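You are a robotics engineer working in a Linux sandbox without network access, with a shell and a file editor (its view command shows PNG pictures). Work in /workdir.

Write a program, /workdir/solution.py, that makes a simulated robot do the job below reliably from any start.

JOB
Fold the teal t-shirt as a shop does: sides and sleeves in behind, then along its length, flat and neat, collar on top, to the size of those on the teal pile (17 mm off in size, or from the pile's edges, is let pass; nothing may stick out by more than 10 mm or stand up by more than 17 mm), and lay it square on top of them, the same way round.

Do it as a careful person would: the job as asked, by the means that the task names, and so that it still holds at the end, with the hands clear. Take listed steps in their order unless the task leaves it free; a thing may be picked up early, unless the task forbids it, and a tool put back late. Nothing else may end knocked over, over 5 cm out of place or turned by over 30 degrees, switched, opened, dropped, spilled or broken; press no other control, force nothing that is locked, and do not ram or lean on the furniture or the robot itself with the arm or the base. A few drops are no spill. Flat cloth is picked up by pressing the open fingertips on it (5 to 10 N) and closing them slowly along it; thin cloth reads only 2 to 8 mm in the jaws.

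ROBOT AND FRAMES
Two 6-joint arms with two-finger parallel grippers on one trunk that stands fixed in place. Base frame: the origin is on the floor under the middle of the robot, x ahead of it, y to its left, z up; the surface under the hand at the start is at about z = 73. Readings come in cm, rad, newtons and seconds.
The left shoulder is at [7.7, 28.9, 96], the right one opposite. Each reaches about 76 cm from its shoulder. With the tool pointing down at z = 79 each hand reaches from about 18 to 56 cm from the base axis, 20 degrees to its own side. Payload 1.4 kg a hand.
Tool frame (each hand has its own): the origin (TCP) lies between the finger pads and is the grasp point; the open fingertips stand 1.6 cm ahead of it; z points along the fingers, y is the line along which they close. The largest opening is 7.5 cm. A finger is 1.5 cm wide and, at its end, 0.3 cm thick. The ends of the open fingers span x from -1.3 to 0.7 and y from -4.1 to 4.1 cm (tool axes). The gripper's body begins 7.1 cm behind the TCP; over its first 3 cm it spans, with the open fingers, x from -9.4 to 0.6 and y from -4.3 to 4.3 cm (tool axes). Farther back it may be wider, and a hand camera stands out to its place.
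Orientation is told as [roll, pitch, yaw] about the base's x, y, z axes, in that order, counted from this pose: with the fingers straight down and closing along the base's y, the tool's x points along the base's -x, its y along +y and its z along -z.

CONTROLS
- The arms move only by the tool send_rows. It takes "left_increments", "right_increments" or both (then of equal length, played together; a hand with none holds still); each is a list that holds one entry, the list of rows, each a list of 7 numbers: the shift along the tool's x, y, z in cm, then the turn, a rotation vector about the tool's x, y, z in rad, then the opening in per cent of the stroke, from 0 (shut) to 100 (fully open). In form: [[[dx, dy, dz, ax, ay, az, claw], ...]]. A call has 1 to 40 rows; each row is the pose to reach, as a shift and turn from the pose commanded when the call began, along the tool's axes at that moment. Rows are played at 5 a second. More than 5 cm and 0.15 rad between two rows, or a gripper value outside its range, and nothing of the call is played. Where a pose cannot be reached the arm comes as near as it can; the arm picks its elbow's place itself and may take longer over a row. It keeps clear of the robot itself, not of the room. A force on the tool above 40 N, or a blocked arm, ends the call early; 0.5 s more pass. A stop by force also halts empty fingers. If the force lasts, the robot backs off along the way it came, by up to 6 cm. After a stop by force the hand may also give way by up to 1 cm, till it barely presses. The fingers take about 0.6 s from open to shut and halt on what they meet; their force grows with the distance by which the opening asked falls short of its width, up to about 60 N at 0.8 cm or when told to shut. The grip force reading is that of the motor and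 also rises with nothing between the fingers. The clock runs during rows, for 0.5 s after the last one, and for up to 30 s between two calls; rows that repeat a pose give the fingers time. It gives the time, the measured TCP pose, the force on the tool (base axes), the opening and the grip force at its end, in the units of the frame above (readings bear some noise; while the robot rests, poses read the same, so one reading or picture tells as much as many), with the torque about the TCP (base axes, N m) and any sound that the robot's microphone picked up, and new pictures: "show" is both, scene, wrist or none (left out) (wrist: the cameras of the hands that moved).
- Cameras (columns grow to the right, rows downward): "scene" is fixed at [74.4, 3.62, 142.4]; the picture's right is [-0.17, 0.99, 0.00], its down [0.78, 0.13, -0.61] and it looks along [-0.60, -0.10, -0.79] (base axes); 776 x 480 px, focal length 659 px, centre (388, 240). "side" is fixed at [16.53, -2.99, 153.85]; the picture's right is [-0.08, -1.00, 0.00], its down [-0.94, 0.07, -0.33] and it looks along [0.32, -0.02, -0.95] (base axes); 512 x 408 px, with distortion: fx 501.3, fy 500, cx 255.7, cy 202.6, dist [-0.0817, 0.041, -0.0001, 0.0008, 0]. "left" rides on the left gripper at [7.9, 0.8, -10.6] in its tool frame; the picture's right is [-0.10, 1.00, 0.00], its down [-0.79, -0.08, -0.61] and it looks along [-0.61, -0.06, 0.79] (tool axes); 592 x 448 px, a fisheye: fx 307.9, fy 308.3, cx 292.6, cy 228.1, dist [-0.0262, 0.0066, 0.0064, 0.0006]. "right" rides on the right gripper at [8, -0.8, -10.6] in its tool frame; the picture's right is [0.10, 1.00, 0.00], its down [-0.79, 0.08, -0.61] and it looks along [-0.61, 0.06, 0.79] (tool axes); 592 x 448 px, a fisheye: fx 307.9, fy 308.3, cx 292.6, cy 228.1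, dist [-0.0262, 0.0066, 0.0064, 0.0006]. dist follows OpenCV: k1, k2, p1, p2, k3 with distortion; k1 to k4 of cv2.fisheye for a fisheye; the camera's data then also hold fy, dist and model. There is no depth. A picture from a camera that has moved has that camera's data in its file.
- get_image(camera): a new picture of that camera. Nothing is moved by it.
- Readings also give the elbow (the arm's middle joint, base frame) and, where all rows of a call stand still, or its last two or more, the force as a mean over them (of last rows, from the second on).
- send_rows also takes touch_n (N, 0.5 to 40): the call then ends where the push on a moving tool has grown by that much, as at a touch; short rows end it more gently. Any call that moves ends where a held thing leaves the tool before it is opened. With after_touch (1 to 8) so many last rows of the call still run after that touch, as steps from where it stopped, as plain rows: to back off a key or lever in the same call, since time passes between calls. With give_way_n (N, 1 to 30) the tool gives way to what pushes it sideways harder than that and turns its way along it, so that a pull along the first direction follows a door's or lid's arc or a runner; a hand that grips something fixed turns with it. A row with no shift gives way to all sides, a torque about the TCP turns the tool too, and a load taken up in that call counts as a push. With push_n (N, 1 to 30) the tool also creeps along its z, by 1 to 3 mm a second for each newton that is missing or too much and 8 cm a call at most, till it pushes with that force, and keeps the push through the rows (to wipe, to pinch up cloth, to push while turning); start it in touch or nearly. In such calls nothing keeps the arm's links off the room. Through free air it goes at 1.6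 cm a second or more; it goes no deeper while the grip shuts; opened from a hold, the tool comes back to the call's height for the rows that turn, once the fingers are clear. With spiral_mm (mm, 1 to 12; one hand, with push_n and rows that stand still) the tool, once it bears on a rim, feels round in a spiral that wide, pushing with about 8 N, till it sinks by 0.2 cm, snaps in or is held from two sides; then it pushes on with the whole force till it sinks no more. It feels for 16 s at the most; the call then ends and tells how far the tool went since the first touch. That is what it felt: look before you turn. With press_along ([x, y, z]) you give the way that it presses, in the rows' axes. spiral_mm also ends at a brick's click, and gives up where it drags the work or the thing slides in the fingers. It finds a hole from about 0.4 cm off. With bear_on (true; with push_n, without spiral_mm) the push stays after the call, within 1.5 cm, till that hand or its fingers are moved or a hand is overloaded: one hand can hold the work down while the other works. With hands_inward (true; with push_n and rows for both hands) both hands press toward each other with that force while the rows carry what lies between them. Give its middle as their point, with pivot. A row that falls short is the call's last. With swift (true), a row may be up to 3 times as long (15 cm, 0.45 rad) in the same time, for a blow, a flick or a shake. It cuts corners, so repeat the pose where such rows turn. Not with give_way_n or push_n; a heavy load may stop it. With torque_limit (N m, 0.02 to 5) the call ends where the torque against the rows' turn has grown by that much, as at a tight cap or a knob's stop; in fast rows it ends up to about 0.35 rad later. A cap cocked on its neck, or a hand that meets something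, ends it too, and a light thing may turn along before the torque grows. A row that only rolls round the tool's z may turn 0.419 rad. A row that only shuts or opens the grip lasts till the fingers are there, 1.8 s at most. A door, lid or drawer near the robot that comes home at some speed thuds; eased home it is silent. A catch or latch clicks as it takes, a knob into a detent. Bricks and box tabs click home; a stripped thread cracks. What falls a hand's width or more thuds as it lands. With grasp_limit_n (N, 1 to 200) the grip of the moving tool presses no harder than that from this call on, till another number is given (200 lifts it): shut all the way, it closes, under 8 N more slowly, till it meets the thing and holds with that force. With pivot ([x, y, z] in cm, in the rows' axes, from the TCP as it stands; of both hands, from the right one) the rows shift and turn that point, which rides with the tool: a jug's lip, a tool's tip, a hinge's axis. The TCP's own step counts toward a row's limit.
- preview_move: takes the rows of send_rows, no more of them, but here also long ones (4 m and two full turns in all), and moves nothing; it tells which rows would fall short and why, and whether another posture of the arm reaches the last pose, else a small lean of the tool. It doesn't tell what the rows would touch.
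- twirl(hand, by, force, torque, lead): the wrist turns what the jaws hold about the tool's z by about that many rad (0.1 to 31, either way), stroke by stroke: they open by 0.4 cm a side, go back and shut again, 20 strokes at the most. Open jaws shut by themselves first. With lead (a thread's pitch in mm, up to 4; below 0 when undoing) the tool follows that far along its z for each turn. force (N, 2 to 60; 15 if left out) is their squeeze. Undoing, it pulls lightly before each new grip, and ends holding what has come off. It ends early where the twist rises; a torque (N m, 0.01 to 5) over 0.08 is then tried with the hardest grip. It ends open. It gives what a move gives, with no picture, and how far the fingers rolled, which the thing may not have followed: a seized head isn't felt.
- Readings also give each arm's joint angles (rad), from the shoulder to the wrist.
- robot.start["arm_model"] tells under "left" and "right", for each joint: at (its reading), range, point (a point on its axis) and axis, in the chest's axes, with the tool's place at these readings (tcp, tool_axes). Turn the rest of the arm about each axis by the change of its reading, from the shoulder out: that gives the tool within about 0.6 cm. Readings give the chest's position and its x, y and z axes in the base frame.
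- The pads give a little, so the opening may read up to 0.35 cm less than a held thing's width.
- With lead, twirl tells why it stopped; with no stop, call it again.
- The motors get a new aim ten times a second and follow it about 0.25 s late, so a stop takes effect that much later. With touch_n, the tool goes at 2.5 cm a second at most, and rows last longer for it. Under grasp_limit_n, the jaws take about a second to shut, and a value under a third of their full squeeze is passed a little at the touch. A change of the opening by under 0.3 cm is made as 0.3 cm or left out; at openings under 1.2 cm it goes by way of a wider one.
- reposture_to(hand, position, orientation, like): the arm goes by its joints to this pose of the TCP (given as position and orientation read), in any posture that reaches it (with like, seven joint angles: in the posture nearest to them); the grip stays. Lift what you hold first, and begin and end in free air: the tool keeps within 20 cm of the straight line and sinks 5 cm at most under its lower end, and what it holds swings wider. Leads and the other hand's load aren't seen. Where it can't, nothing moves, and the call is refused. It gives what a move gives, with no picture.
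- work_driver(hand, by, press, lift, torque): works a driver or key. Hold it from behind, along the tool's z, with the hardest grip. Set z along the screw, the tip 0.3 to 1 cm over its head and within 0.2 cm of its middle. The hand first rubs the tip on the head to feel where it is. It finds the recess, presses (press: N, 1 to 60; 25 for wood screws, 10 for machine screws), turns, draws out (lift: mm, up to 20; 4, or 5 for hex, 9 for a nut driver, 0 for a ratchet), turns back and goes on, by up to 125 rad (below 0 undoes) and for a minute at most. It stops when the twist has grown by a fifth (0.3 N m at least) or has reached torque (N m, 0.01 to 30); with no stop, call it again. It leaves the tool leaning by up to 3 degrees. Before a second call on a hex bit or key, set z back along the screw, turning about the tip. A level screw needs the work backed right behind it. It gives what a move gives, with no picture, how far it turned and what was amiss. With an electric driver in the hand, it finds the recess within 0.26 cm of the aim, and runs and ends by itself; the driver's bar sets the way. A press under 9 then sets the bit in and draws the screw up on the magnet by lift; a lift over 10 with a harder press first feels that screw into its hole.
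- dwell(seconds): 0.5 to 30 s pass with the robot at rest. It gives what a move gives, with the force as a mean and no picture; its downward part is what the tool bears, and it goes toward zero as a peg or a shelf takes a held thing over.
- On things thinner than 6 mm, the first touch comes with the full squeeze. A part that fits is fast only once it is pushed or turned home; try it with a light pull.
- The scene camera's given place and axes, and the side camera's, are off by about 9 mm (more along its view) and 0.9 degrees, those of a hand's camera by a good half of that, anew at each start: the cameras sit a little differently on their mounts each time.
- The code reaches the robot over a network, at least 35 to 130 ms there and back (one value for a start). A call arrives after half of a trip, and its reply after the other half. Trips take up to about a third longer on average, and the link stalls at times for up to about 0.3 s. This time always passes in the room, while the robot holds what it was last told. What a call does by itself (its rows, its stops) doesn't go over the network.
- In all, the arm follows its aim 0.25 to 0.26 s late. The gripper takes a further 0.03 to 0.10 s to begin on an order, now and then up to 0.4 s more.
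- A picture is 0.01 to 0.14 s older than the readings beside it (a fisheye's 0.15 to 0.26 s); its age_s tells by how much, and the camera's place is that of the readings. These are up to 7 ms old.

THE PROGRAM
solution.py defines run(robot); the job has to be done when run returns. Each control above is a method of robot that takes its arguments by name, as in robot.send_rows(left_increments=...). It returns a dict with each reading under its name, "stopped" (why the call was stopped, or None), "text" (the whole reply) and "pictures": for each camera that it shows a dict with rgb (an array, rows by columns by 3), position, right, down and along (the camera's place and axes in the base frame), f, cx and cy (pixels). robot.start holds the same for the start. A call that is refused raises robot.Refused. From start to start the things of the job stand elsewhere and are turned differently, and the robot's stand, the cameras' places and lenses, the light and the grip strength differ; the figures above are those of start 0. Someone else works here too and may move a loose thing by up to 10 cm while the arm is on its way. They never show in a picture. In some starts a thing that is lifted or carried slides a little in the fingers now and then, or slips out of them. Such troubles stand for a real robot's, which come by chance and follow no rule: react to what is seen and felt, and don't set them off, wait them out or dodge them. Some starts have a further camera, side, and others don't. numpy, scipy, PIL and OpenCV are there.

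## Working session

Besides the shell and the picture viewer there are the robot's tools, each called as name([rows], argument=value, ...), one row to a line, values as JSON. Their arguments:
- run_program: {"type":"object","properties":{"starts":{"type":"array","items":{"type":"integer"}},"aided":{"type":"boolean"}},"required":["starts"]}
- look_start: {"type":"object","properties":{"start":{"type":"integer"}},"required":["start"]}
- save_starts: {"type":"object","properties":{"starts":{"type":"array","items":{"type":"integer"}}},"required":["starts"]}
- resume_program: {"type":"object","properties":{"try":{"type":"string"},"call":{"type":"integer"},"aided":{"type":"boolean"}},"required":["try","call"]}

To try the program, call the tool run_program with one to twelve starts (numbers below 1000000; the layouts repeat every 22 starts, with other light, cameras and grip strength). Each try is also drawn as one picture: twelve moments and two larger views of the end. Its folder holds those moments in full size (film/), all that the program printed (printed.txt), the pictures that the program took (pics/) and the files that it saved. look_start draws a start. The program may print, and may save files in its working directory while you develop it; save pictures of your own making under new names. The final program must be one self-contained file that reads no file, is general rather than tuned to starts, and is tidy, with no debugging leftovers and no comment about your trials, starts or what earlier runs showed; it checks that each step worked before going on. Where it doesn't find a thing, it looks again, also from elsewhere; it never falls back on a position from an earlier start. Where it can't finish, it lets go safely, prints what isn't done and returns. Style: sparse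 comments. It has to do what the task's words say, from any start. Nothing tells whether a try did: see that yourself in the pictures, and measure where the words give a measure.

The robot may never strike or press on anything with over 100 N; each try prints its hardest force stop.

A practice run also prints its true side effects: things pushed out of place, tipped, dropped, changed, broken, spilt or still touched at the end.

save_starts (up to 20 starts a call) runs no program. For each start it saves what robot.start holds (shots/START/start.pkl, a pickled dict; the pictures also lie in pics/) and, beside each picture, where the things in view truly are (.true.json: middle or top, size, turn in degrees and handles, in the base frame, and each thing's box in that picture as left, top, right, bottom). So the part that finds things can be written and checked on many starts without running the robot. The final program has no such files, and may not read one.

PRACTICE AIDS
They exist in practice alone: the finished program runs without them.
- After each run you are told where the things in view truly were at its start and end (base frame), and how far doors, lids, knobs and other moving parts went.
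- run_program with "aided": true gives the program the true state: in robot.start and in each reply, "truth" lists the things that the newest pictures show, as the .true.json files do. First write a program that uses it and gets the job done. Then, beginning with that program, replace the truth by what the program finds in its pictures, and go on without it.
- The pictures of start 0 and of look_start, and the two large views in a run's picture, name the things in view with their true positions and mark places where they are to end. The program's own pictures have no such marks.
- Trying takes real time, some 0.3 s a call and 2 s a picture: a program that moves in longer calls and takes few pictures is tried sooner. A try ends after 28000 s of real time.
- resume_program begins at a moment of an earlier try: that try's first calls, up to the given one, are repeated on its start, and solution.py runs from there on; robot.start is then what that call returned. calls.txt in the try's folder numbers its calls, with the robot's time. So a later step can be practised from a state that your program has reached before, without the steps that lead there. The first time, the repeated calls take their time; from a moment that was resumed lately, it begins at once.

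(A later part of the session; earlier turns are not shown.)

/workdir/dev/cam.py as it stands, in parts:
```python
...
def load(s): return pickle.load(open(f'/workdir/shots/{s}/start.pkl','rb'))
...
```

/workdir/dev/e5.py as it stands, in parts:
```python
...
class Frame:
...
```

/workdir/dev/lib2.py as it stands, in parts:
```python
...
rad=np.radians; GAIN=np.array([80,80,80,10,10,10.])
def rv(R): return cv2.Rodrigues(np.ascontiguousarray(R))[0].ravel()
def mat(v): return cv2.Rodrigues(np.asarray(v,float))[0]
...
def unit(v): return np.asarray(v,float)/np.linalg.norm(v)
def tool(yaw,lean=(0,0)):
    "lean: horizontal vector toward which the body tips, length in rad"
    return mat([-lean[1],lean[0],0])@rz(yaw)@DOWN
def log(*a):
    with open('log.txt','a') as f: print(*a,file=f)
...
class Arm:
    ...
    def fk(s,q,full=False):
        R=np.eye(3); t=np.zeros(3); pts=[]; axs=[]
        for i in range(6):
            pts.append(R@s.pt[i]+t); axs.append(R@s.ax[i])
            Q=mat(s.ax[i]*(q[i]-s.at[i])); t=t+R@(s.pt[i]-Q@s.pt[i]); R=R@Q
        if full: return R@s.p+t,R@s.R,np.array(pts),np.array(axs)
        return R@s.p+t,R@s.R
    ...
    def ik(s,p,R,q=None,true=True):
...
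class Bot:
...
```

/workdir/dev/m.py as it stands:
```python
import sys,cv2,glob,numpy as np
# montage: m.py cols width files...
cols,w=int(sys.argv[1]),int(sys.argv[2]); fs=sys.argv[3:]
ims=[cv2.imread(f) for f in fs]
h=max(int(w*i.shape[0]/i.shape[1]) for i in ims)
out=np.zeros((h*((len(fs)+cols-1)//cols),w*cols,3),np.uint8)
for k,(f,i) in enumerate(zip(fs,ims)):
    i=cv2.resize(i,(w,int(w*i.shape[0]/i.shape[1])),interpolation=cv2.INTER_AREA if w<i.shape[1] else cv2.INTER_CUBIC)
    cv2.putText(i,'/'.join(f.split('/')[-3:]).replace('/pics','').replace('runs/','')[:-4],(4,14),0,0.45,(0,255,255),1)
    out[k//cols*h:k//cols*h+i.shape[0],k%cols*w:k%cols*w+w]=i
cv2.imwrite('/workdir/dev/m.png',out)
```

```bash
cd /workdir; python3 - <<'E'
import pickle
for d,n in (('38',1),('38',2),('60',6),('16',6),('104',1),('2',5)):
    r=pickle.load(open(f'runs/007_start{d}/c{n:03d}.pkl','rb'))['r']
    print(d,n,[l for l in r['text'].split('\n') if not any(k in l for k in('_position','_orientation','_force','_torque','_width','chest','allow'))],[k for k in r if '_' not in k])
E
python3 dev/m.py 3 600 runs/007_start60/pics/00{3,4,5}_scene.png runs/007_start60/pics/00{3,5}_left.png runs/007_start60/pics/005_right.png
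```

```text
38 1 ['t: 2.5', 'left_joint angles: [0.188, 1.122, 0.0, 0.908, 1.145, 1.475, 0.265]', 'left_elbow: [31.31, 25.19, 107.38]', 'left hand out of reach, approached as far as the arm can: row 9 (row 9: the arm would meet the other arm; short by 1.0 cm and 0.0 rad)', 'right_joint angles: [0.995, 1.044, 0.0, 0.878, 1.388, 1.492, 0.923]', 'right_elbow: [19.51, -9.19, 109.31]', 'right hand out of reach, approached as far as the arm can: row 9 (row 9: the arm would meet the other arm; short by 1.8 cm and 0.017 rad)'] ['stopped', 'text', 't', 'left hand out of reach, approached as far as the arm can', 'right hand out of reach, approached as far as the arm can', "left joints allow a turn about the tool's z of", "right joints allow a turn about the tool's z of", 'chest position', 'chest axes', 'truth', 'pictures']
38 2 ['t: 3.4', 'left_joint angles: [0.188, 1.124, 0.0, 0.908, 1.134, 1.475, 0.265]', 'left_elbow: [31.31, 25.19, 107.38]', 'left hand out of reach, approached as far as the arm can: row 1 (row 1: the arm would meet the other arm; short by 0.5 cm and 0.017 rad)', 'right_joint angles: [0.995, 1.045, 0.0, 0.873, 1.398, 1.492, 0.927]', 'right_elbow: [19.51, -9.19, 109.31]', 'right hand out of reach, approached as far as the arm can: row 1 (row 1: the arm would meet the other arm; short by 5.7 cm and 0.035 rad)'] ['stopped', 'text', 't', 'left hand out of reach, approached as far as the arm can', 'right hand out of reach, approached as far as the arm can', "left joints allow a turn about the tool's z of", "right joints allow a turn about the tool's z of", 'chest position', 'chest axes', 'truth', 'pictures']
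60 6 ['t: 12.9', 'left_joint angles: [0.298, 0.967, 0.0, 0.922, 0.986, 1.623, 0.323]', 'left_elbow: [28.71, 23.0, 111.0]', 'left hand out of reach, approached as far as the arm can: row 1 (row 1: the arm would meet the other arm; short by 2.9 cm and 0.017 rad)', 'right_joint angles: [0.918, 0.939, 0.0, 1.367, 0.675, 1.215, 0.932]', 'right_elbow: [20.22, -11.49, 111.59]'] ['stopped', 'text', 't', 'left hand out of reach, approached as far as the arm can', "left joints allow a turn about the tool's z of", "right joints allow a turn about the tool's z of", 'chest position', 'chest axes', 'truth', 'pictures']
16 6 ['t: 12.7', 'left_joint angles: [0.302, 0.902, 0.0, 0.986, 0.913, 1.592, 0.319]', 'left_elbow: [27.71, 23.2, 112.4]', 'left hand out of reach, approached as far as the arm can: row 1 (row 1: the arm would meet the other arm; short by 3.3 cm and 0.017 rad)', 'right_joint angles: [0.909, 0.901, 0.0, 1.398, 0.67, 1.196, 0.932]', 'right_elbow: [19.88, -12.1, 112.41]'] ['stopped', 'text', 't', 'left hand out of reach, approached as far as the arm can', "left joints allow a turn about the tool's z of", "right joints allow a turn about the tool's z of", 'chest position', 'chest axes', 'truth', 'pictures']
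104 1 ['t: 2.9', 'left_joint angles: [0.087, 1.18, 0.0, 0.609, 1.302, 1.401, 0.171]', 'left_elbow: [32.32, 27.72, 106.11]', 'right_joint angles: [1.037, 1.285, 0.0, 0.438, 1.517, 1.522, 0.97]', 'right_elbow: [19.89, -6.5, 103.5]', 'right hand out of reach, approached as far as the arm can: row 9 (row 9: joint 4 at its end (1 is at the shoulder); short by 1.3 cm and 0.017 rad)'] ['stopped', 'text', 't', 'right hand out of reach, approached as far as the arm can', "left joints allow a turn about the tool's z of", "right joints allow a turn about the tool's z of", 'chest position', 'chest axes', 'truth', 'pictures']
2 5 ['t: 10.9', 'left_joint angles: [0.175, 1.119, 0.0, 0.962, 1.047, 1.464, 0.265]', 'left_elbow: [31.4, 25.5, 107.49]', 'right_joint angles: [1.007, 1.068, 0.0, 0.845, 1.37, 1.508, 0.885]', 'right_elbow: [19.4, -8.8, 108.68]', 'right hand out of reach, approached as far as the arm can: row 9 (row 9: the arm would meet the other arm; short by 1.6 cm and 0.017 rad)'] ['stopped', 'text', 't', 'right hand out of reach, approached as far as the arm can', "left joints allow a turn about the tool's z of", "right joints allow a turn about the tool's z of", 'chest position', 'chest axes', 'truth', 'pictures']
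```

View /workdir/dev/m.png

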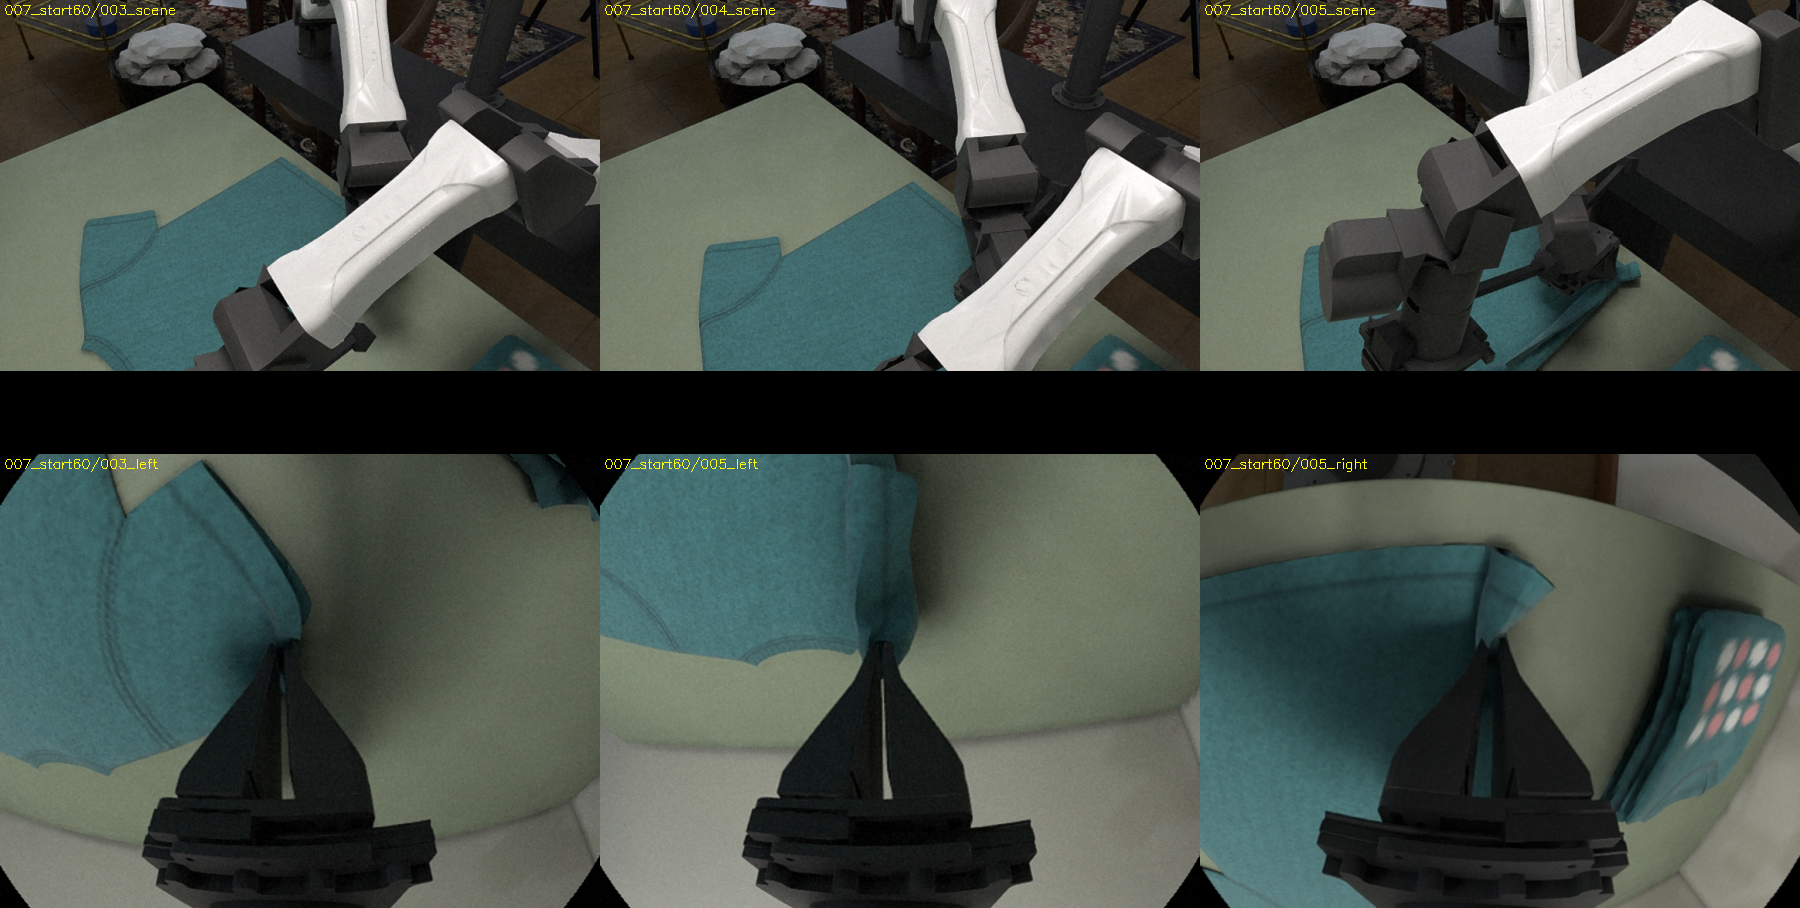

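```bash
cd /workdir; python3 - <<'E'
import sys; sys.path.insert(0,'dev')
from lib2 import *
from cam import load
for h in HANDS:
    A=Arm(h,load(0)); q,_=A.ik(np.array([45,A.base[1],73.]),tool(0)); p,R,pts,axs=A.fk(q,True); print(q,p); print(np.c_[pts,axs]); print(A.rng.T)
E
cat > dev/e6.py <<'E'
import re
def rows_for(b,h,poses):
    A=b.arm[h]; p0,R0=A.fk(A.cmd); p0=p0-R0@TIP
    return [[[float(x) for x in (*(R0.T@(p-R@TIP-p0)),*rv(R0.T@R),10.)] for p,R in poses]]
def run(robot):
    b=Bot(robot); st=int(os.getcwd().split('start')[-1]); g=np.random.default_rng(st); U=g.uniform; D=[]; t0=time.time()
    def pose(h,kind):
        A=b.arm[h]; s=1 if h=='left' else -1
        while 1:
            if kind=='hem': p=np.array([U(22,36),s*U(-20,8),U(73,80)]); R=tool(rad(U(-35,35)),rad([U(-15,20),s*U(-10,45)]))
            elif kind=='low': p=np.array([U(17,25),s*U(-16,20),U(73,78)]); R=tool(rad(U(-70,70)),rad([U(-15,25),s*U(-10,45)]))
            elif kind=='sleeve': p=np.array([U(42,62),s*U(-12,28),U(73,86)]); R=tool(rad(U(-35,35)),rad([U(-40,5),s*U(-15,25)]))
            elif kind=='len': p=np.array([U(26,58),s*U(-3,12),U(73,88)]); R=tool(rad(-s*U(40,110)),rad([U(-30,20),s*U(-5,45)]))
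            elif kind=='far': p=np.array([U(38,50),s*U(28,40),U(76,88)]); R=tool(rad(U(-35,35)),rad([U(-20,5),s*U(-10,10)]))
            q,e=A.ik(p+1.0*unit((p-A.base)*[1,1,0]),R,A.at)
            if e<0.05: return p,R
    while time.time()-t0<240:
        h1,h2=HANDS if g.random()<0.5 else HANDS[::-1]; k=g.choice(['hem','len','low'],p=[.65,.2,.15]); s=1 if h2=='left' else -1
        a=pose(h1,k); c=pose(h2,{'hem':'sleeve','len':'len','low':'far'}[k]); park=(np.array([40,s*45,90.]),tool(0))
        if k=='low':
            f=(a[0]+[10,0,0],a[1]); d=rv(f[1].T@a[1]); n=24
            P1=[(f[0]+10*UP,f[1]),f]+[(f[0]+(a[0]-f[0])*i/n,a[1]) for i in range(1,n+1)]; P2=[park]*len(P1)
        else:
            f=(c[0]*[1,0,1]+[0,s*30,0],c[1]); n=34
            P2=[park,park,f]+[(f[0]+(c[0]-f[0])*i/n,c[1]) for i in range(1,n+1)]; P1=[(a[0]+8*UP,a[1])]+[a]*(len(P2)-1)
        try: r=robot.preview_move(**{h1+'_increments':rows_for(b,h1,P1),h2+'_increments':rows_for(b,h2,P2)})
        except robot.Refused as e: log(e); continue
        D.append(dict(P={h1:P1,h2:P2},text=r['text'],k=k))
    pickle.dump(D,open('D.pkl','wb')); log(len(D))
E
cat dev/lib2.py dev/e6.py > solution.py
```

```text
[-0.    0.9   1.49  0.75  1.57 -0.  ] [45. 30. 73.]
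[[  6.    30.    91.91   0.     0.    -1.  ]
 [  8.    30.    96.    -0.     1.     0.  ]
 [ 28.66  30.   112.44  -0.     1.     0.  ]
 [ 49.75  30.    98.62  -0.     1.     0.  ]
 [ 53.7   30.    91.23   1.     0.     0.  ]
 [ 49.75  30.01  87.69  -0.     0.     1.  ]]
[[-2.58 -1.54  0.03 -1.54  0.03 -2.06]
 [ 3.02  2.06  3.05  1.54  3.11  2.06]]
[-0.    0.9   1.49  0.75  1.57 -0.  ] [ 45. -30.  73.]
[[  6.   -30.    91.91   0.     0.     1.  ]
 [  8.   -29.99  96.     0.     1.     0.  ]
 [ 28.64 -30.   112.46   0.     1.    -0.  ]
 [ 49.75 -30.    98.64   0.     1.    -0.  ]
 [ 53.69 -30.01  91.23  -1.     0.    -0.  ]
 [ 49.74 -30.    87.71   0.    -0.    -1.  ]]
[[-2.58 -1.54  0.03 -1.54  0.03 -2.06]
 [ 3.02  2.06  3.05  1.54  3.11  2.06]]
```

run_program(starts=[9,31,53,8], aided=true)

```text
start 9: the program ran to its end; ended at 45 s after 327 calls; force stops 0; side effects: none; picture: runs/008_start9/film.png
truly, at the start (base frame, cm): teal t-shirt middle [47.3, 10.7, 73.2], its own corners (two of the hem, then the upper outer ends) [[24.4, -6.3, 73.2], [23.9, 27.0, 73.2], [58.4, 36.1, 73.3], [59.2, -14.3, 73.3]], the middle of its top edge [67.6, 11.0, 73.2], 100% lying open; folded teal t-shirt middle [30.8, 44.9, 76.1], turned -85.0 degrees; folded teal t-shirt middle [32.2, 44.5, 74.0], turned -88.0 degrees
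truly, at the end (base frame, cm): teal t-shirt middle [47.3, 10.7, 73.2], its own corners (two of the hem, then the upper outer ends) [[24.4, -6.3, 73.2], [23.9, 27.0, 73.2], [58.4, 36.1, 73.3], [59.2, -14.3, 73.3]], the middle of its top edge [67.6, 11.0, 73.2], 100% lying open; folded teal t-shirt middle [30.8, 44.9, 76.1], turned -85.0 degrees; folded teal t-shirt middle [32.2, 44.5, 74.0], turned -88.0 degrees

start 31: the program ran to its end; ended at 23 s after 375 calls; force stops 0; side effects: none; picture: runs/008_start31/film.png
truly, at the start (base frame, cm): teal t-shirt middle [47.3, 10.7, 73.2], its own corners (two of the hem, then the upper outer ends) [[24.4, -6.3, 73.2], [23.9, 27.0, 73.2], [58.4, 36.1, 73.3], [59.2, -14.3, 73.3]], the middle of its top edge [67.6, 11.0, 73.2], 100% lying open; folded teal t-shirt middle [30.8, 44.9, 76.1], turned -85.0 degrees; folded teal t-shirt middle [32.2, 44.5, 74.0], turned -88.0 degrees
truly, at the end (base frame, cm): teal t-shirt middle [47.3, 10.7, 73.2], its own corners (two of the hem, then the upper outer ends) [[24.4, -6.3, 73.2], [23.9, 27.0, 73.2], [58.4, 36.1, 73.3], [59.2, -14.3, 73.3]], the middle of its top edge [67.6, 11.0, 73.2], 100% lying open; folded teal t-shirt middle [30.8, 44.9, 76.1], turned -85.0 degrees; folded teal t-shirt middle [32.2, 44.5, 74.0], turned -88.0 degrees

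start 53: the program ran to its end; ended at 38 s after 343 calls; force stops 0; side effects: none; picture: runs/008_start53/film.png
truly, at the start (base frame, cm): teal t-shirt middle [47.3, 10.7, 73.2], its own corners (two of the hem, then the upper outer ends) [[24.4, -6.3, 73.2], [23.9, 27.0, 73.2], [58.4, 36.1, 73.3], [59.2, -14.3, 73.3]], the middle of its top edge [67.6, 11.0, 73.2], 100% lying open; folded teal t-shirt middle [30.8, 44.9, 76.1], turned -85.0 degrees; folded teal t-shirt middle [32.2, 44.5, 74.0], turned -88.0 degrees
truly, at the end (base frame, cm): teal t-shirt middle [47.3, 10.7, 73.2], its own corners (two of the hem, then the upper outer ends) [[24.4, -6.3, 73.2], [23.9, 27.0, 73.2], [58.4, 36.1, 73.3], [59.2, -14.3, 73.3]], the middle of its top edge [67.6, 11.0, 73.2], 100% lying open; folded teal t-shirt middle [30.8, 44.9, 76.1], turned -85.0 degrees; folded teal t-shirt middle [32.2, 44.5, 74.0], turned -88.0 degrees

start 8: the program ran to its end; ended at 51 s after 324 calls; force stops 0; side effects: none; picture: runs/008_start8/film.png
truly, at the start (base frame, cm): teal t-shirt middle [47.6, -15.5, 73.2], its own corners (two of the hem, then the upper outer ends) [[24.6, -32.3, 73.2], [24.3, 1.0, 73.2], [58.9, 9.8, 73.3], [59.3, -40.6, 73.3]], the middle of its top edge [67.9, -15.4, 73.2], 100% lying open; folded teal t-shirt middle [38.9, 30.3, 76.1], turned -83.0 degrees; folded teal t-shirt middle [40.2, 30.1, 74.0], turned -85.0 degrees
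truly, at the end (base frame, cm): teal t-shirt middle [47.6, -15.5, 73.2], its own corners (two of the hem, then the upper outer ends) [[24.6, -32.3, 73.2], [24.3, 1.0, 73.2], [58.9, 9.8, 73.3], [59.3, -40.6, 73.3]], the middle of its top edge [67.9, -15.4, 73.2], 100% lying open; folded teal t-shirt middle [38.9, 30.3, 76.1], turned -83.0 degrees; folded teal t-shirt middle [40.2, 30.1, 74.0], turned -85.0 degrees
```

```bash
cd /workdir; cat > dev/col.py <<'E'
import sys,re; sys.path.insert(0,'/workdir/dev')
from lib2 import *
from cam import load
ARM={h:Arm(h,load(9)) for h in HANDS}
def frames(A,q):
    R=np.eye(3); t=np.zeros(3); out=[]
    for i in range(6):
        Q=mat(A.ax[i]*(q[i]-A.at[i])); t=t+R@(A.pt[i]-Q@A.pt[i]); R=R@Q; T=np.eye(4); T[:3,:3]=R; T[:3,3]=t; out.append(T)
    return np.array(out)
CAN={}
for h,A in ARM.items():
    q,_=A.ik(np.array([45,A.base[1],73.]),tool(0)); M=np.eye(4); M[1,3]=A.base[1]; M[1,1]=1 if h=='left' else -1
    CAN[h]=np.linalg.inv(frames(A,q))@M
def links(h,q): return frames(ARM[h],q)@CAN[h]
LINK=np.array([1,2,2,3,3,4,5,5,5,5])
C0=np.array([[8,0,96,28.7,0,112.4,5],[28.7,0,112.4,33,0,116,4.5],[33,0,116,49.75,0,98.6,4.5],[55,0,91.2,58,0,91.2,4],[50,0,98.6,56,0,97,4],[49.75,0,92,49.75,0,87,4],[50,-4,82.5,50,4,82.5,4.5],[37,0.8,85.2,36,0.8,86,3.5],[45,0,74.5,48,0,80,2],[38,0,86,46,0,85,2.5]],float)
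def segs(L,C):
    T=L[...,LINK,:3,:]; return (T@np.c_[C[:,:3],np.ones(len(C))][...,None])[...,0],(T@np.c_[C[:,3:6],np.ones(len(C))][...,None])[...,0]
def gap(La,Lb,C,full=False):
    a,b=segs(La,C); c,d=segs(Lb,C); a,b=a[...,:,None,:],b[...,:,None,:]; c,d=c[...,None,:,:],d[...,None,:,:]
    u,v,w=b-a,d-c,a-c; dot=lambda x,y:(x*y).sum(-1); A,B,E,Cc,F=dot(u,u),dot(u,v),dot(v,v),dot(u,w),dot(v,w)
    s=np.clip((B*F-Cc*E)/(A*E-B*B+1e-6),0,1); t=np.clip((B*s+F)/(E+1e-9),0,1); s=np.clip((B*t-Cc)/(A+1e-9),0,1)
    D=np.linalg.norm(w+s[...,None]*u-t[...,None]*v,axis=-1)-C[:,6][:,None]-C[:,6][None]
    return D if full else D.min((-1,-2))
def stand(L,C,box):
    a,b=segs(L,C); P=a[...,None,:]+(b-a)[...,None,:]*np.linspace(0,1,4)[:,None]; dx,dz=P[...,0]-box[0],P[...,2]-box[1]
    D=np.hypot(np.maximum(dx,0),np.maximum(dz,0))+np.minimum(np.maximum(dx,dz),0)-C[:,6][:,None]
    return D[...,3:,:].min((-1,-2))
if __name__=='__main__':
    import collections
    B={'arm':[],'body':[]}; FREE=[]; cnt=collections.Counter()
    for s in (9,31,53,8):
        for d in pickle.load(open(f'runs/008_start{s}/D.pkl','rb')):
            m=sorted((int(a),w) for a,w in re.findall(r'\(row (\d+): ([^;]*);',d['text']))
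            L=lambda i:[links(h,ARM[h].ik(*d['P'][h][i],ARM[h].at)[0]) for h in HANDS]
            cnt[d['k'],m[0][1] if m else 'free',bool(m and m[0][0]>4)]+=1
            if not m: FREE.append(L(-1)); continue
            i,w=m[0]
            if i>4 and 'other arm' in w: B['arm'].append((L(i-2),L(i-1)))
            if i>3 and 'body' in w: B['body'].append((L(i-2),L(i-1),s))
    print(cnt); X=np.array(B['arm']); FREE=np.array(FREE); Y=np.array([x[:2] for x in B['body']])
    def res(x):
        C=x[:-2].reshape(-1,7); g=gap(X[:,:,0],X[:,:,1],C); k=np.minimum(stand(Y[:,:,0],C,x[-2:]),stand(Y[:,:,1],C,x[-2:]))
        return np.r_[g.mean(1),k.mean(1),np.minimum(0,gap(FREE[:,0],FREE[:,1],C)),0.25*(C-C0).ravel(),0.3*(x[-2:]-[15,85])]
    x=np.r_[C0.ravel(),15,85]; print(res(x)[:len(X)].mean(),res(x)[:len(X)].std())
    x=least_squares(res,x,loss='soft_l1',f_scale=0.5,max_nfev=40).x; r=res(x)
    print(x[:-2].reshape(-1,7),x[-2:]); print(len(X),np.percentile(r[:len(X)],[1,10,50,90,99]),len(Y),np.percentile(r[len(X):len(X)+len(Y)],[1,10,50,90,99]))
    np.save('dev/caps.npy',x)
    D=gap(X[:,1,0],X[:,1,1],x[:-2].reshape(-1,7),True).reshape(len(X),-1).argmin(1); print(collections.Counter(tuple(sorted(divmod(int(k),10))) for k in D))
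E
time python3 dev/col.py
```

```text
Counter({(np.str_('hem'), 'free', False): 611, (np.str_('hem'), 'the arm would meet the other arm', True): 197, (np.str_('len'), 'free', False): 174, (np.str_('low'), 'free', False): 105, (np.str_('hem'), "the arm would meet the robot's body", False): 83, (np.str_('low'), "the arm would meet the robot's body", True): 78, (np.str_('len'), 'the arm would meet the other arm', True): 71, (np.str_('len'), 'joint 4 at its end (1 is at the shoulder)', False): 22, (np.str_('low'), 'joint 4 at its end (1 is at the shoulder)', False): 9, (np.str_('len'), 'joint 6 at its end (1 is at the shoulder)', False): 6, (np.str_('hem'), 'joint 4 at its end (1 is at the shoulder)', False): 4, (np.str_('low'), "the arm would meet the robot's body", False): 3, (np.str_('low'), "the arm can't take that pose from this posture", False): 1, (np.str_('hem'), "the arm can't take that pose from this posture", False): 1, (np.str_('hem'), "the arm would meet the robot's body", True): 1, (np.str_('len'), "the arm would meet the robot's body", False): 1, (np.str_('len'), "the arm can't take that pose from this posture", False): 1, (np.str_('len'), 'joint 3 at its end (1 is at the shoulder)', False): 1})
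-3.003962208927111 1.5232851067098674
[[  7.98   0.03  96.03  28.58   0.15 112.55   4.72]
 [ 29.78  -0.82 112.53  33.     0.   116.     5.  ]
 [ 33.52   1.1  116.37  50.29  -0.87  98.61   4.09]
 [ 56.19  -0.08  92.69  56.43   0.08  90.58   3.32]
 [ 50.23  -1.96  97.29  56.27   0.78  94.23   2.99]
 [ 50.44   0.03  90.54  49.19   0.35  90.29   3.24]
 [ 53.46  -7.78  81.17  56.07   1.32  81.51  -0.03]
 [ 41.07   0.49  86.55  36.12   0.58  86.8    0.94]
 [ 42.8    1.15  72.16  45.43  -5.81  80.79   0.73]
 [ 38.26   3.26  83.95  46.27   0.17  85.1    0.13]] [16.21 85.86]
268 [-1.1  -0.46 -0.01  0.53  1.66] 80 [-1.24 -0.32 -0.03  0.45  1.73]
Counter({(3, 7): 55, (3, 3): 33, (3, 4): 31, (3, 5): 27, (3, 6): 27, (3, 8): 20, (2, 4): 14, (2, 3): 14, (4, 4): 7, (6, 8): 6, (4, 5): 5, (5, 6): 4, (4, 6): 4, (5, 7): 3, (2, 2): 3, (1, 2): 3, (6, 7): 3, (2, 6): 2, (7, 8): 2, (2, 7): 1, (0, 2): 1, (4, 7): 1, (4, 8): 1, (6, 9): 1})
real	0m57.874s
user	0m48.656s
sys	0m12.812s
```

```bash
cd /workdir; cat > dev/g1.py <<'E'
import sys; sys.path.insert(0,'/workdir/dev')
from col import *
exec(open('/workdir/dev/e5.py').read().split('def frame')[0])
x=np.load('/workdir/dev/caps.npy'); C=x[:-2].reshape(-1,7); BOX=x[-2:]
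C[6]=[51,-5,82,51,5,82,3]; C[8]=[45,0,74,48,0,80,1.5]; C[9]=[38,0,86,46,0,85,1.2]; C[7,6]=1.2
def post(h,p,R,m=2.0):
    A=ARM[h]; q,e=A.ik(p,R,A.at); e2=A.ik(p+m*unit((p-A.base)*[1,1,0]),R,q)[1]
    return (links(h,q) if e<0.05 and e2<0.05 else None)
def sleeve(S,us,v,z):
    p=S(us,v,z)
    for t in range(0,41,4):
        L=post('left',p,S.tool(-t,0))
        if L is not None: return L,t,0
    for t in range(4,31,4):
        L=post('left',p,S.tool(-36,t))
        if L is not None: return L,36,t
    return None,99,99
if __name__=='__main__':
  for us,vs in((33,23.3),(29,21)):
    for psi in (0,12,24):
      for hx in (25,28):
        for hy in (4,10,16):
            S=Frame(0,0,rad(psi)); S.o+=np.array([hx,hy,73])-S(2.5,14.5); out=f'us {us} psi {psi} hem {hx},{hy} tipy {S(34,26)[1]:.0f}:'
            Ls=[sleeve(S,us,9.7+(vs-9.7)*np.cos(t),1.5+9*np.sin(t)) for t in np.linspace(0,np.pi,5)]
            if any(l[0] is None for l in Ls): print(out,'far'); continue
            out+=f' pitch {Ls[0][1]} {Ls[-1][1:]}'
            L=post('right',S(2.5,14.5,0),S.tool(8,0)); out+=' pinch '+('far' if L is None else f'{gap(Ls[0][0],L,C):.1f}/{stand(L,C,BOX):.1f}')
            for l,t in zip(Ls,np.linspace(0,np.pi,5)):
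                best=(-99,0,0)
                for f in(-10,0,10):
                    for r in(0,15,30,45):
                        L=post('right',S(2.5,9.7+4.8*np.cos(t),1.5+3*np.sin(t)),S.tool(f,-r))
                        if L is not None and stand(L,C,BOX)>1: best=max(best,(round(float(gap(l[0],L,C)),1),f,r))
                out+=f' {best}'
            print(out)
E
time python3 dev/g1.py
```

```text
us 33 psi 0 hem 25,4 tipy 16: pitch 16 (36, 28) pinch 4.4/1.6 (9.9, 10, 30) (10.3, 10, 45) (6.8, -10, 15) (5.1, 0, 30) (3.6, 10, 30)
us 33 psi 0 hem 25,10 tipy 22: pitch 12 (36, 12) pinch 4.9/1.6 (10.6, 10, 30) (11.1, 10, 45) (7.7, -10, 15) (4.8, 0, 30) (1.9, 10, 30)
us 33 psi 0 hem 25,16 tipy 28: pitch 8 (32, 0) pinch far (11.4, 10, 30) (12.0, 10, 45) (6.7, -10, 15) (5.7, 0, 15) (3.1, 10, 30)
us 33 psi 0 hem 28,4 tipy 16: far
us 33 psi 0 hem 28,10 tipy 22: pitch 16 (36, 20) pinch 4.4/4.1 (13.1, 0, 45) (10.6, 0, 45) (7.4, -10, 15) (5.4, -10, 15) (5.4, 0, 45)
us 33 psi 0 hem 28,16 tipy 28: pitch 16 (40, 0) pinch far (13.1, 0, 45) (11.4, 0, 45) (7.8, -10, 15) (5.2, 0, 30) (4.6, 0, 45)
us 33 psi 12 hem 25,4 tipy 22: pitch 4 (36, 20) pinch 5.5/1.8 (15.2, 0, 45) (13.0, 0, 45) (7.3, 0, 45) (6.7, -10, 15) (5.4, 0, 45)
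us 33 psi 12 hem 25,10 tipy 28: pitch 4 (36, 8) pinch 5.6/1.8 (15.2, 0, 45) (13.9, 0, 45) (8.2, 0, 45) (6.3, -10, 15) (5.1, 0, 45)
us 33 psi 12 hem 25,16 tipy 34: pitch 4 (32, 0) pinch far (15.2, 0, 45) (13.9, 0, 45) (8.6, 0, 45) (7.3, -10, 15) (5.5, 0, 45)
us 33 psi 12 hem 28,4 tipy 22: pitch 12 (36, 28) pinch 4.4/4.4 (15.2, -10, 45) (12.8, -10, 45) (7.5, -10, 45) (7.1, -10, 45) (7.7, -10, 45)
us 33 psi 12 hem 28,10 tipy 28: pitch 12 (36, 16) pinch 4.4/4.4 (15.2, -10, 45) (13.5, -10, 45) (8.8, -10, 45) (6.8, -10, 45) (6.8, -10, 45)
us 33 psi 12 hem 28,16 tipy 34: pitch 8 (40, 0) pinch far (15.9, -10, 45) (14.4, -10, 45) (9.6, -10, 45) (6.7, -10, 45) (5.9, -10, 45)
us 33 psi 24 hem 25,4 tipy 27: pitch 0 (36, 12) pinch 6.1/2.2 (17.5, -10, 45) (17.2, -10, 45) (10.5, -10, 45) (6.8, -10, 45) (6.7, -10, 30)
us 33 psi 24 hem 25,10 tipy 33: pitch 0 (40, 0) pinch 6.1/2.2 (17.5, -10, 45) (17.2, -10, 45) (11.3, -10, 45) (7.3, -10, 15) (5.9, -10, 45)
us 33 psi 24 hem 25,16 tipy 39: pitch 0 (32, 0) pinch far (17.5, -10, 45) (17.2, -10, 45) (11.8, -10, 45) (7.5, -10, 15) (6.9, -10, 45)
us 33 psi 24 hem 28,4 tipy 27: pitch 0 (36, 20) pinch 6.2/4.9 (17.5, -10, 45) (15.3, -10, 45) (8.8, -10, 45) (6.8, -10, 45) (7.1, -10, 30)
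us 33 psi 24 hem 28,10 tipy 33: pitch 0 (36, 12) pinch far (17.5, -10, 45) (15.3, -10, 45) (9.6, -10, 45) (6.3, -10, 45) (6.7, -10, 30)
us 33 psi 24 hem 28,16 tipy 39: pitch 4 (40, 0) pinch far (16.7, -10, 45) (15.3, -10, 45) (10.5, -10, 45) (7.2, -10, 15) (5.9, -10, 45)
us 29 psi 0 hem 25,4 tipy 16: pitch 8 (36, 8) pinch 0.8/1.6 (7.0, 10, 30) (8.5, 10, 45) (4.6, -10, 0) (2.3, -10, 0) (-0.3, 10, 30)
us 29 psi 0 hem 25,10 tipy 22: pitch 4 (32, 0) pinch 1.7/1.6 (7.8, 10, 30) (9.4, 10, 45) (5.1, 10, 45) (4.0, -10, 0) (0.4, 0, 0)
us 29 psi 0 hem 25,16 tipy 28: pitch 0 (20, 0) pinch far (8.1, 10, 30) (9.9, 10, 45) (5.8, -10, 15) (3.4, 0, 15) (2.7, 10, 15)
us 29 psi 0 hem 28,4 tipy 16: pitch 16 (36, 16) pinch 0.6/4.1 (8.7, 0, 45) (7.5, 0, 45) (3.7, -10, 0) (2.7, -10, 15) (1.9, 0, 45)
us 29 psi 0 hem 28,10 tipy 22: pitch 12 (40, 0) pinch 0.6/4.1 (9.3, 0, 45) (8.3, 0, 45) (5.1, -10, 0) (2.7, -10, 15) (0.8, 0, 45)
us 29 psi 0 hem 28,16 tipy 28: pitch 8 (28, 0) pinch far (10.0, 0, 45) (9.2, 0, 45) (5.9, 0, 45) (5.1, -10, 15) (2.0, 0, 45)
us 29 psi 12 hem 25,4 tipy 22: pitch 0 (36, 8) pinch 1.6/1.8 (11.6, 0, 45) (11.1, 0, 45) (6.0, 0, 45) (2.7, -10, 15) (1.3, 0, 45)
us 29 psi 12 hem 25,10 tipy 28: pitch 0 (32, 0) pinch 1.8/1.8 (11.6, 0, 45) (12.1, 0, 45) (7.2, 0, 45) (4.9, -10, 0) (1.6, 0, 0)
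us 29 psi 12 hem 25,16 tipy 34: pitch 0 (20, 0) pinch far (11.6, 0, 45) (12.1, 0, 45) (7.5, 0, 45) (5.2, -10, 15) (3.5, 0, 30)
us 29 psi 12 hem 28,4 tipy 22: pitch 4 (36, 12) pinch 0.9/4.4 (12.2, -10, 45) (10.4, -10, 45) (5.2, -10, 45) (2.9, -10, 45) (3.3, -10, 45)
us 29 psi 12 hem 28,10 tipy 28: pitch 4 (36, 0) pinch 1.0/4.4 (12.2, -10, 45) (11.3, -10, 45) (7.1, -10, 45) (3.4, -10, 30) (2.7, -10, 30)
us 29 psi 12 hem 28,16 tipy 34: pitch 0 (28, 0) pinch far (13.0, -10, 45) (11.3, -10, 45) (8.1, -10, 45) (4.9, -10, 15) (3.6, -10, 15)
us 29 psi 24 hem 25,4 tipy 27: pitch 0 (40, 0) pinch 1.6/2.2 (13.0, -10, 45) (13.2, -10, 45) (9.2, -10, 45) (3.3, -10, 45) (2.6, -10, 30)
us 29 psi 24 hem 25,10 tipy 33: pitch 0 (28, 0) pinch 1.5/2.2 (13.0, -10, 45) (13.2, -10, 45) (10.7, -10, 45) (5.8, -10, 0) (3.9, -10, 0)
us 29 psi 24 hem 25,16 tipy 39: pitch 0 (16, 0) pinch far (13.0, -10, 45) (13.2, -10, 45) (10.4, -10, 45) (5.7, -10, 45) (5.7, -10, 15)
us 29 psi 24 hem 28,4 tipy 27: pitch 0 (36, 8) pinch 1.6/4.9 (13.0, -10, 45) (13.2, -10, 45) (7.1, -10, 45) (2.3, -10, 45) (3.1, -10, 30)
us 29 psi 24 hem 28,10 tipy 33: pitch 0 (36, 0) pinch far (13.0, -10, 45) (13.2, -10, 45) (9.2, -10, 45) (4.0, -10, 45) (2.7, -10, 30)
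us 29 psi 24 hem 28,16 tipy 39: pitch 0 (24, 0) pinch far (13.0, -10, 45) (13.2, -10, 45) (9.2, -10, 45) (4.9, -10, 45) (4.2, -10, 45)
real	0m34.168s
user	0m34.263s
sys	0m0.070s
```

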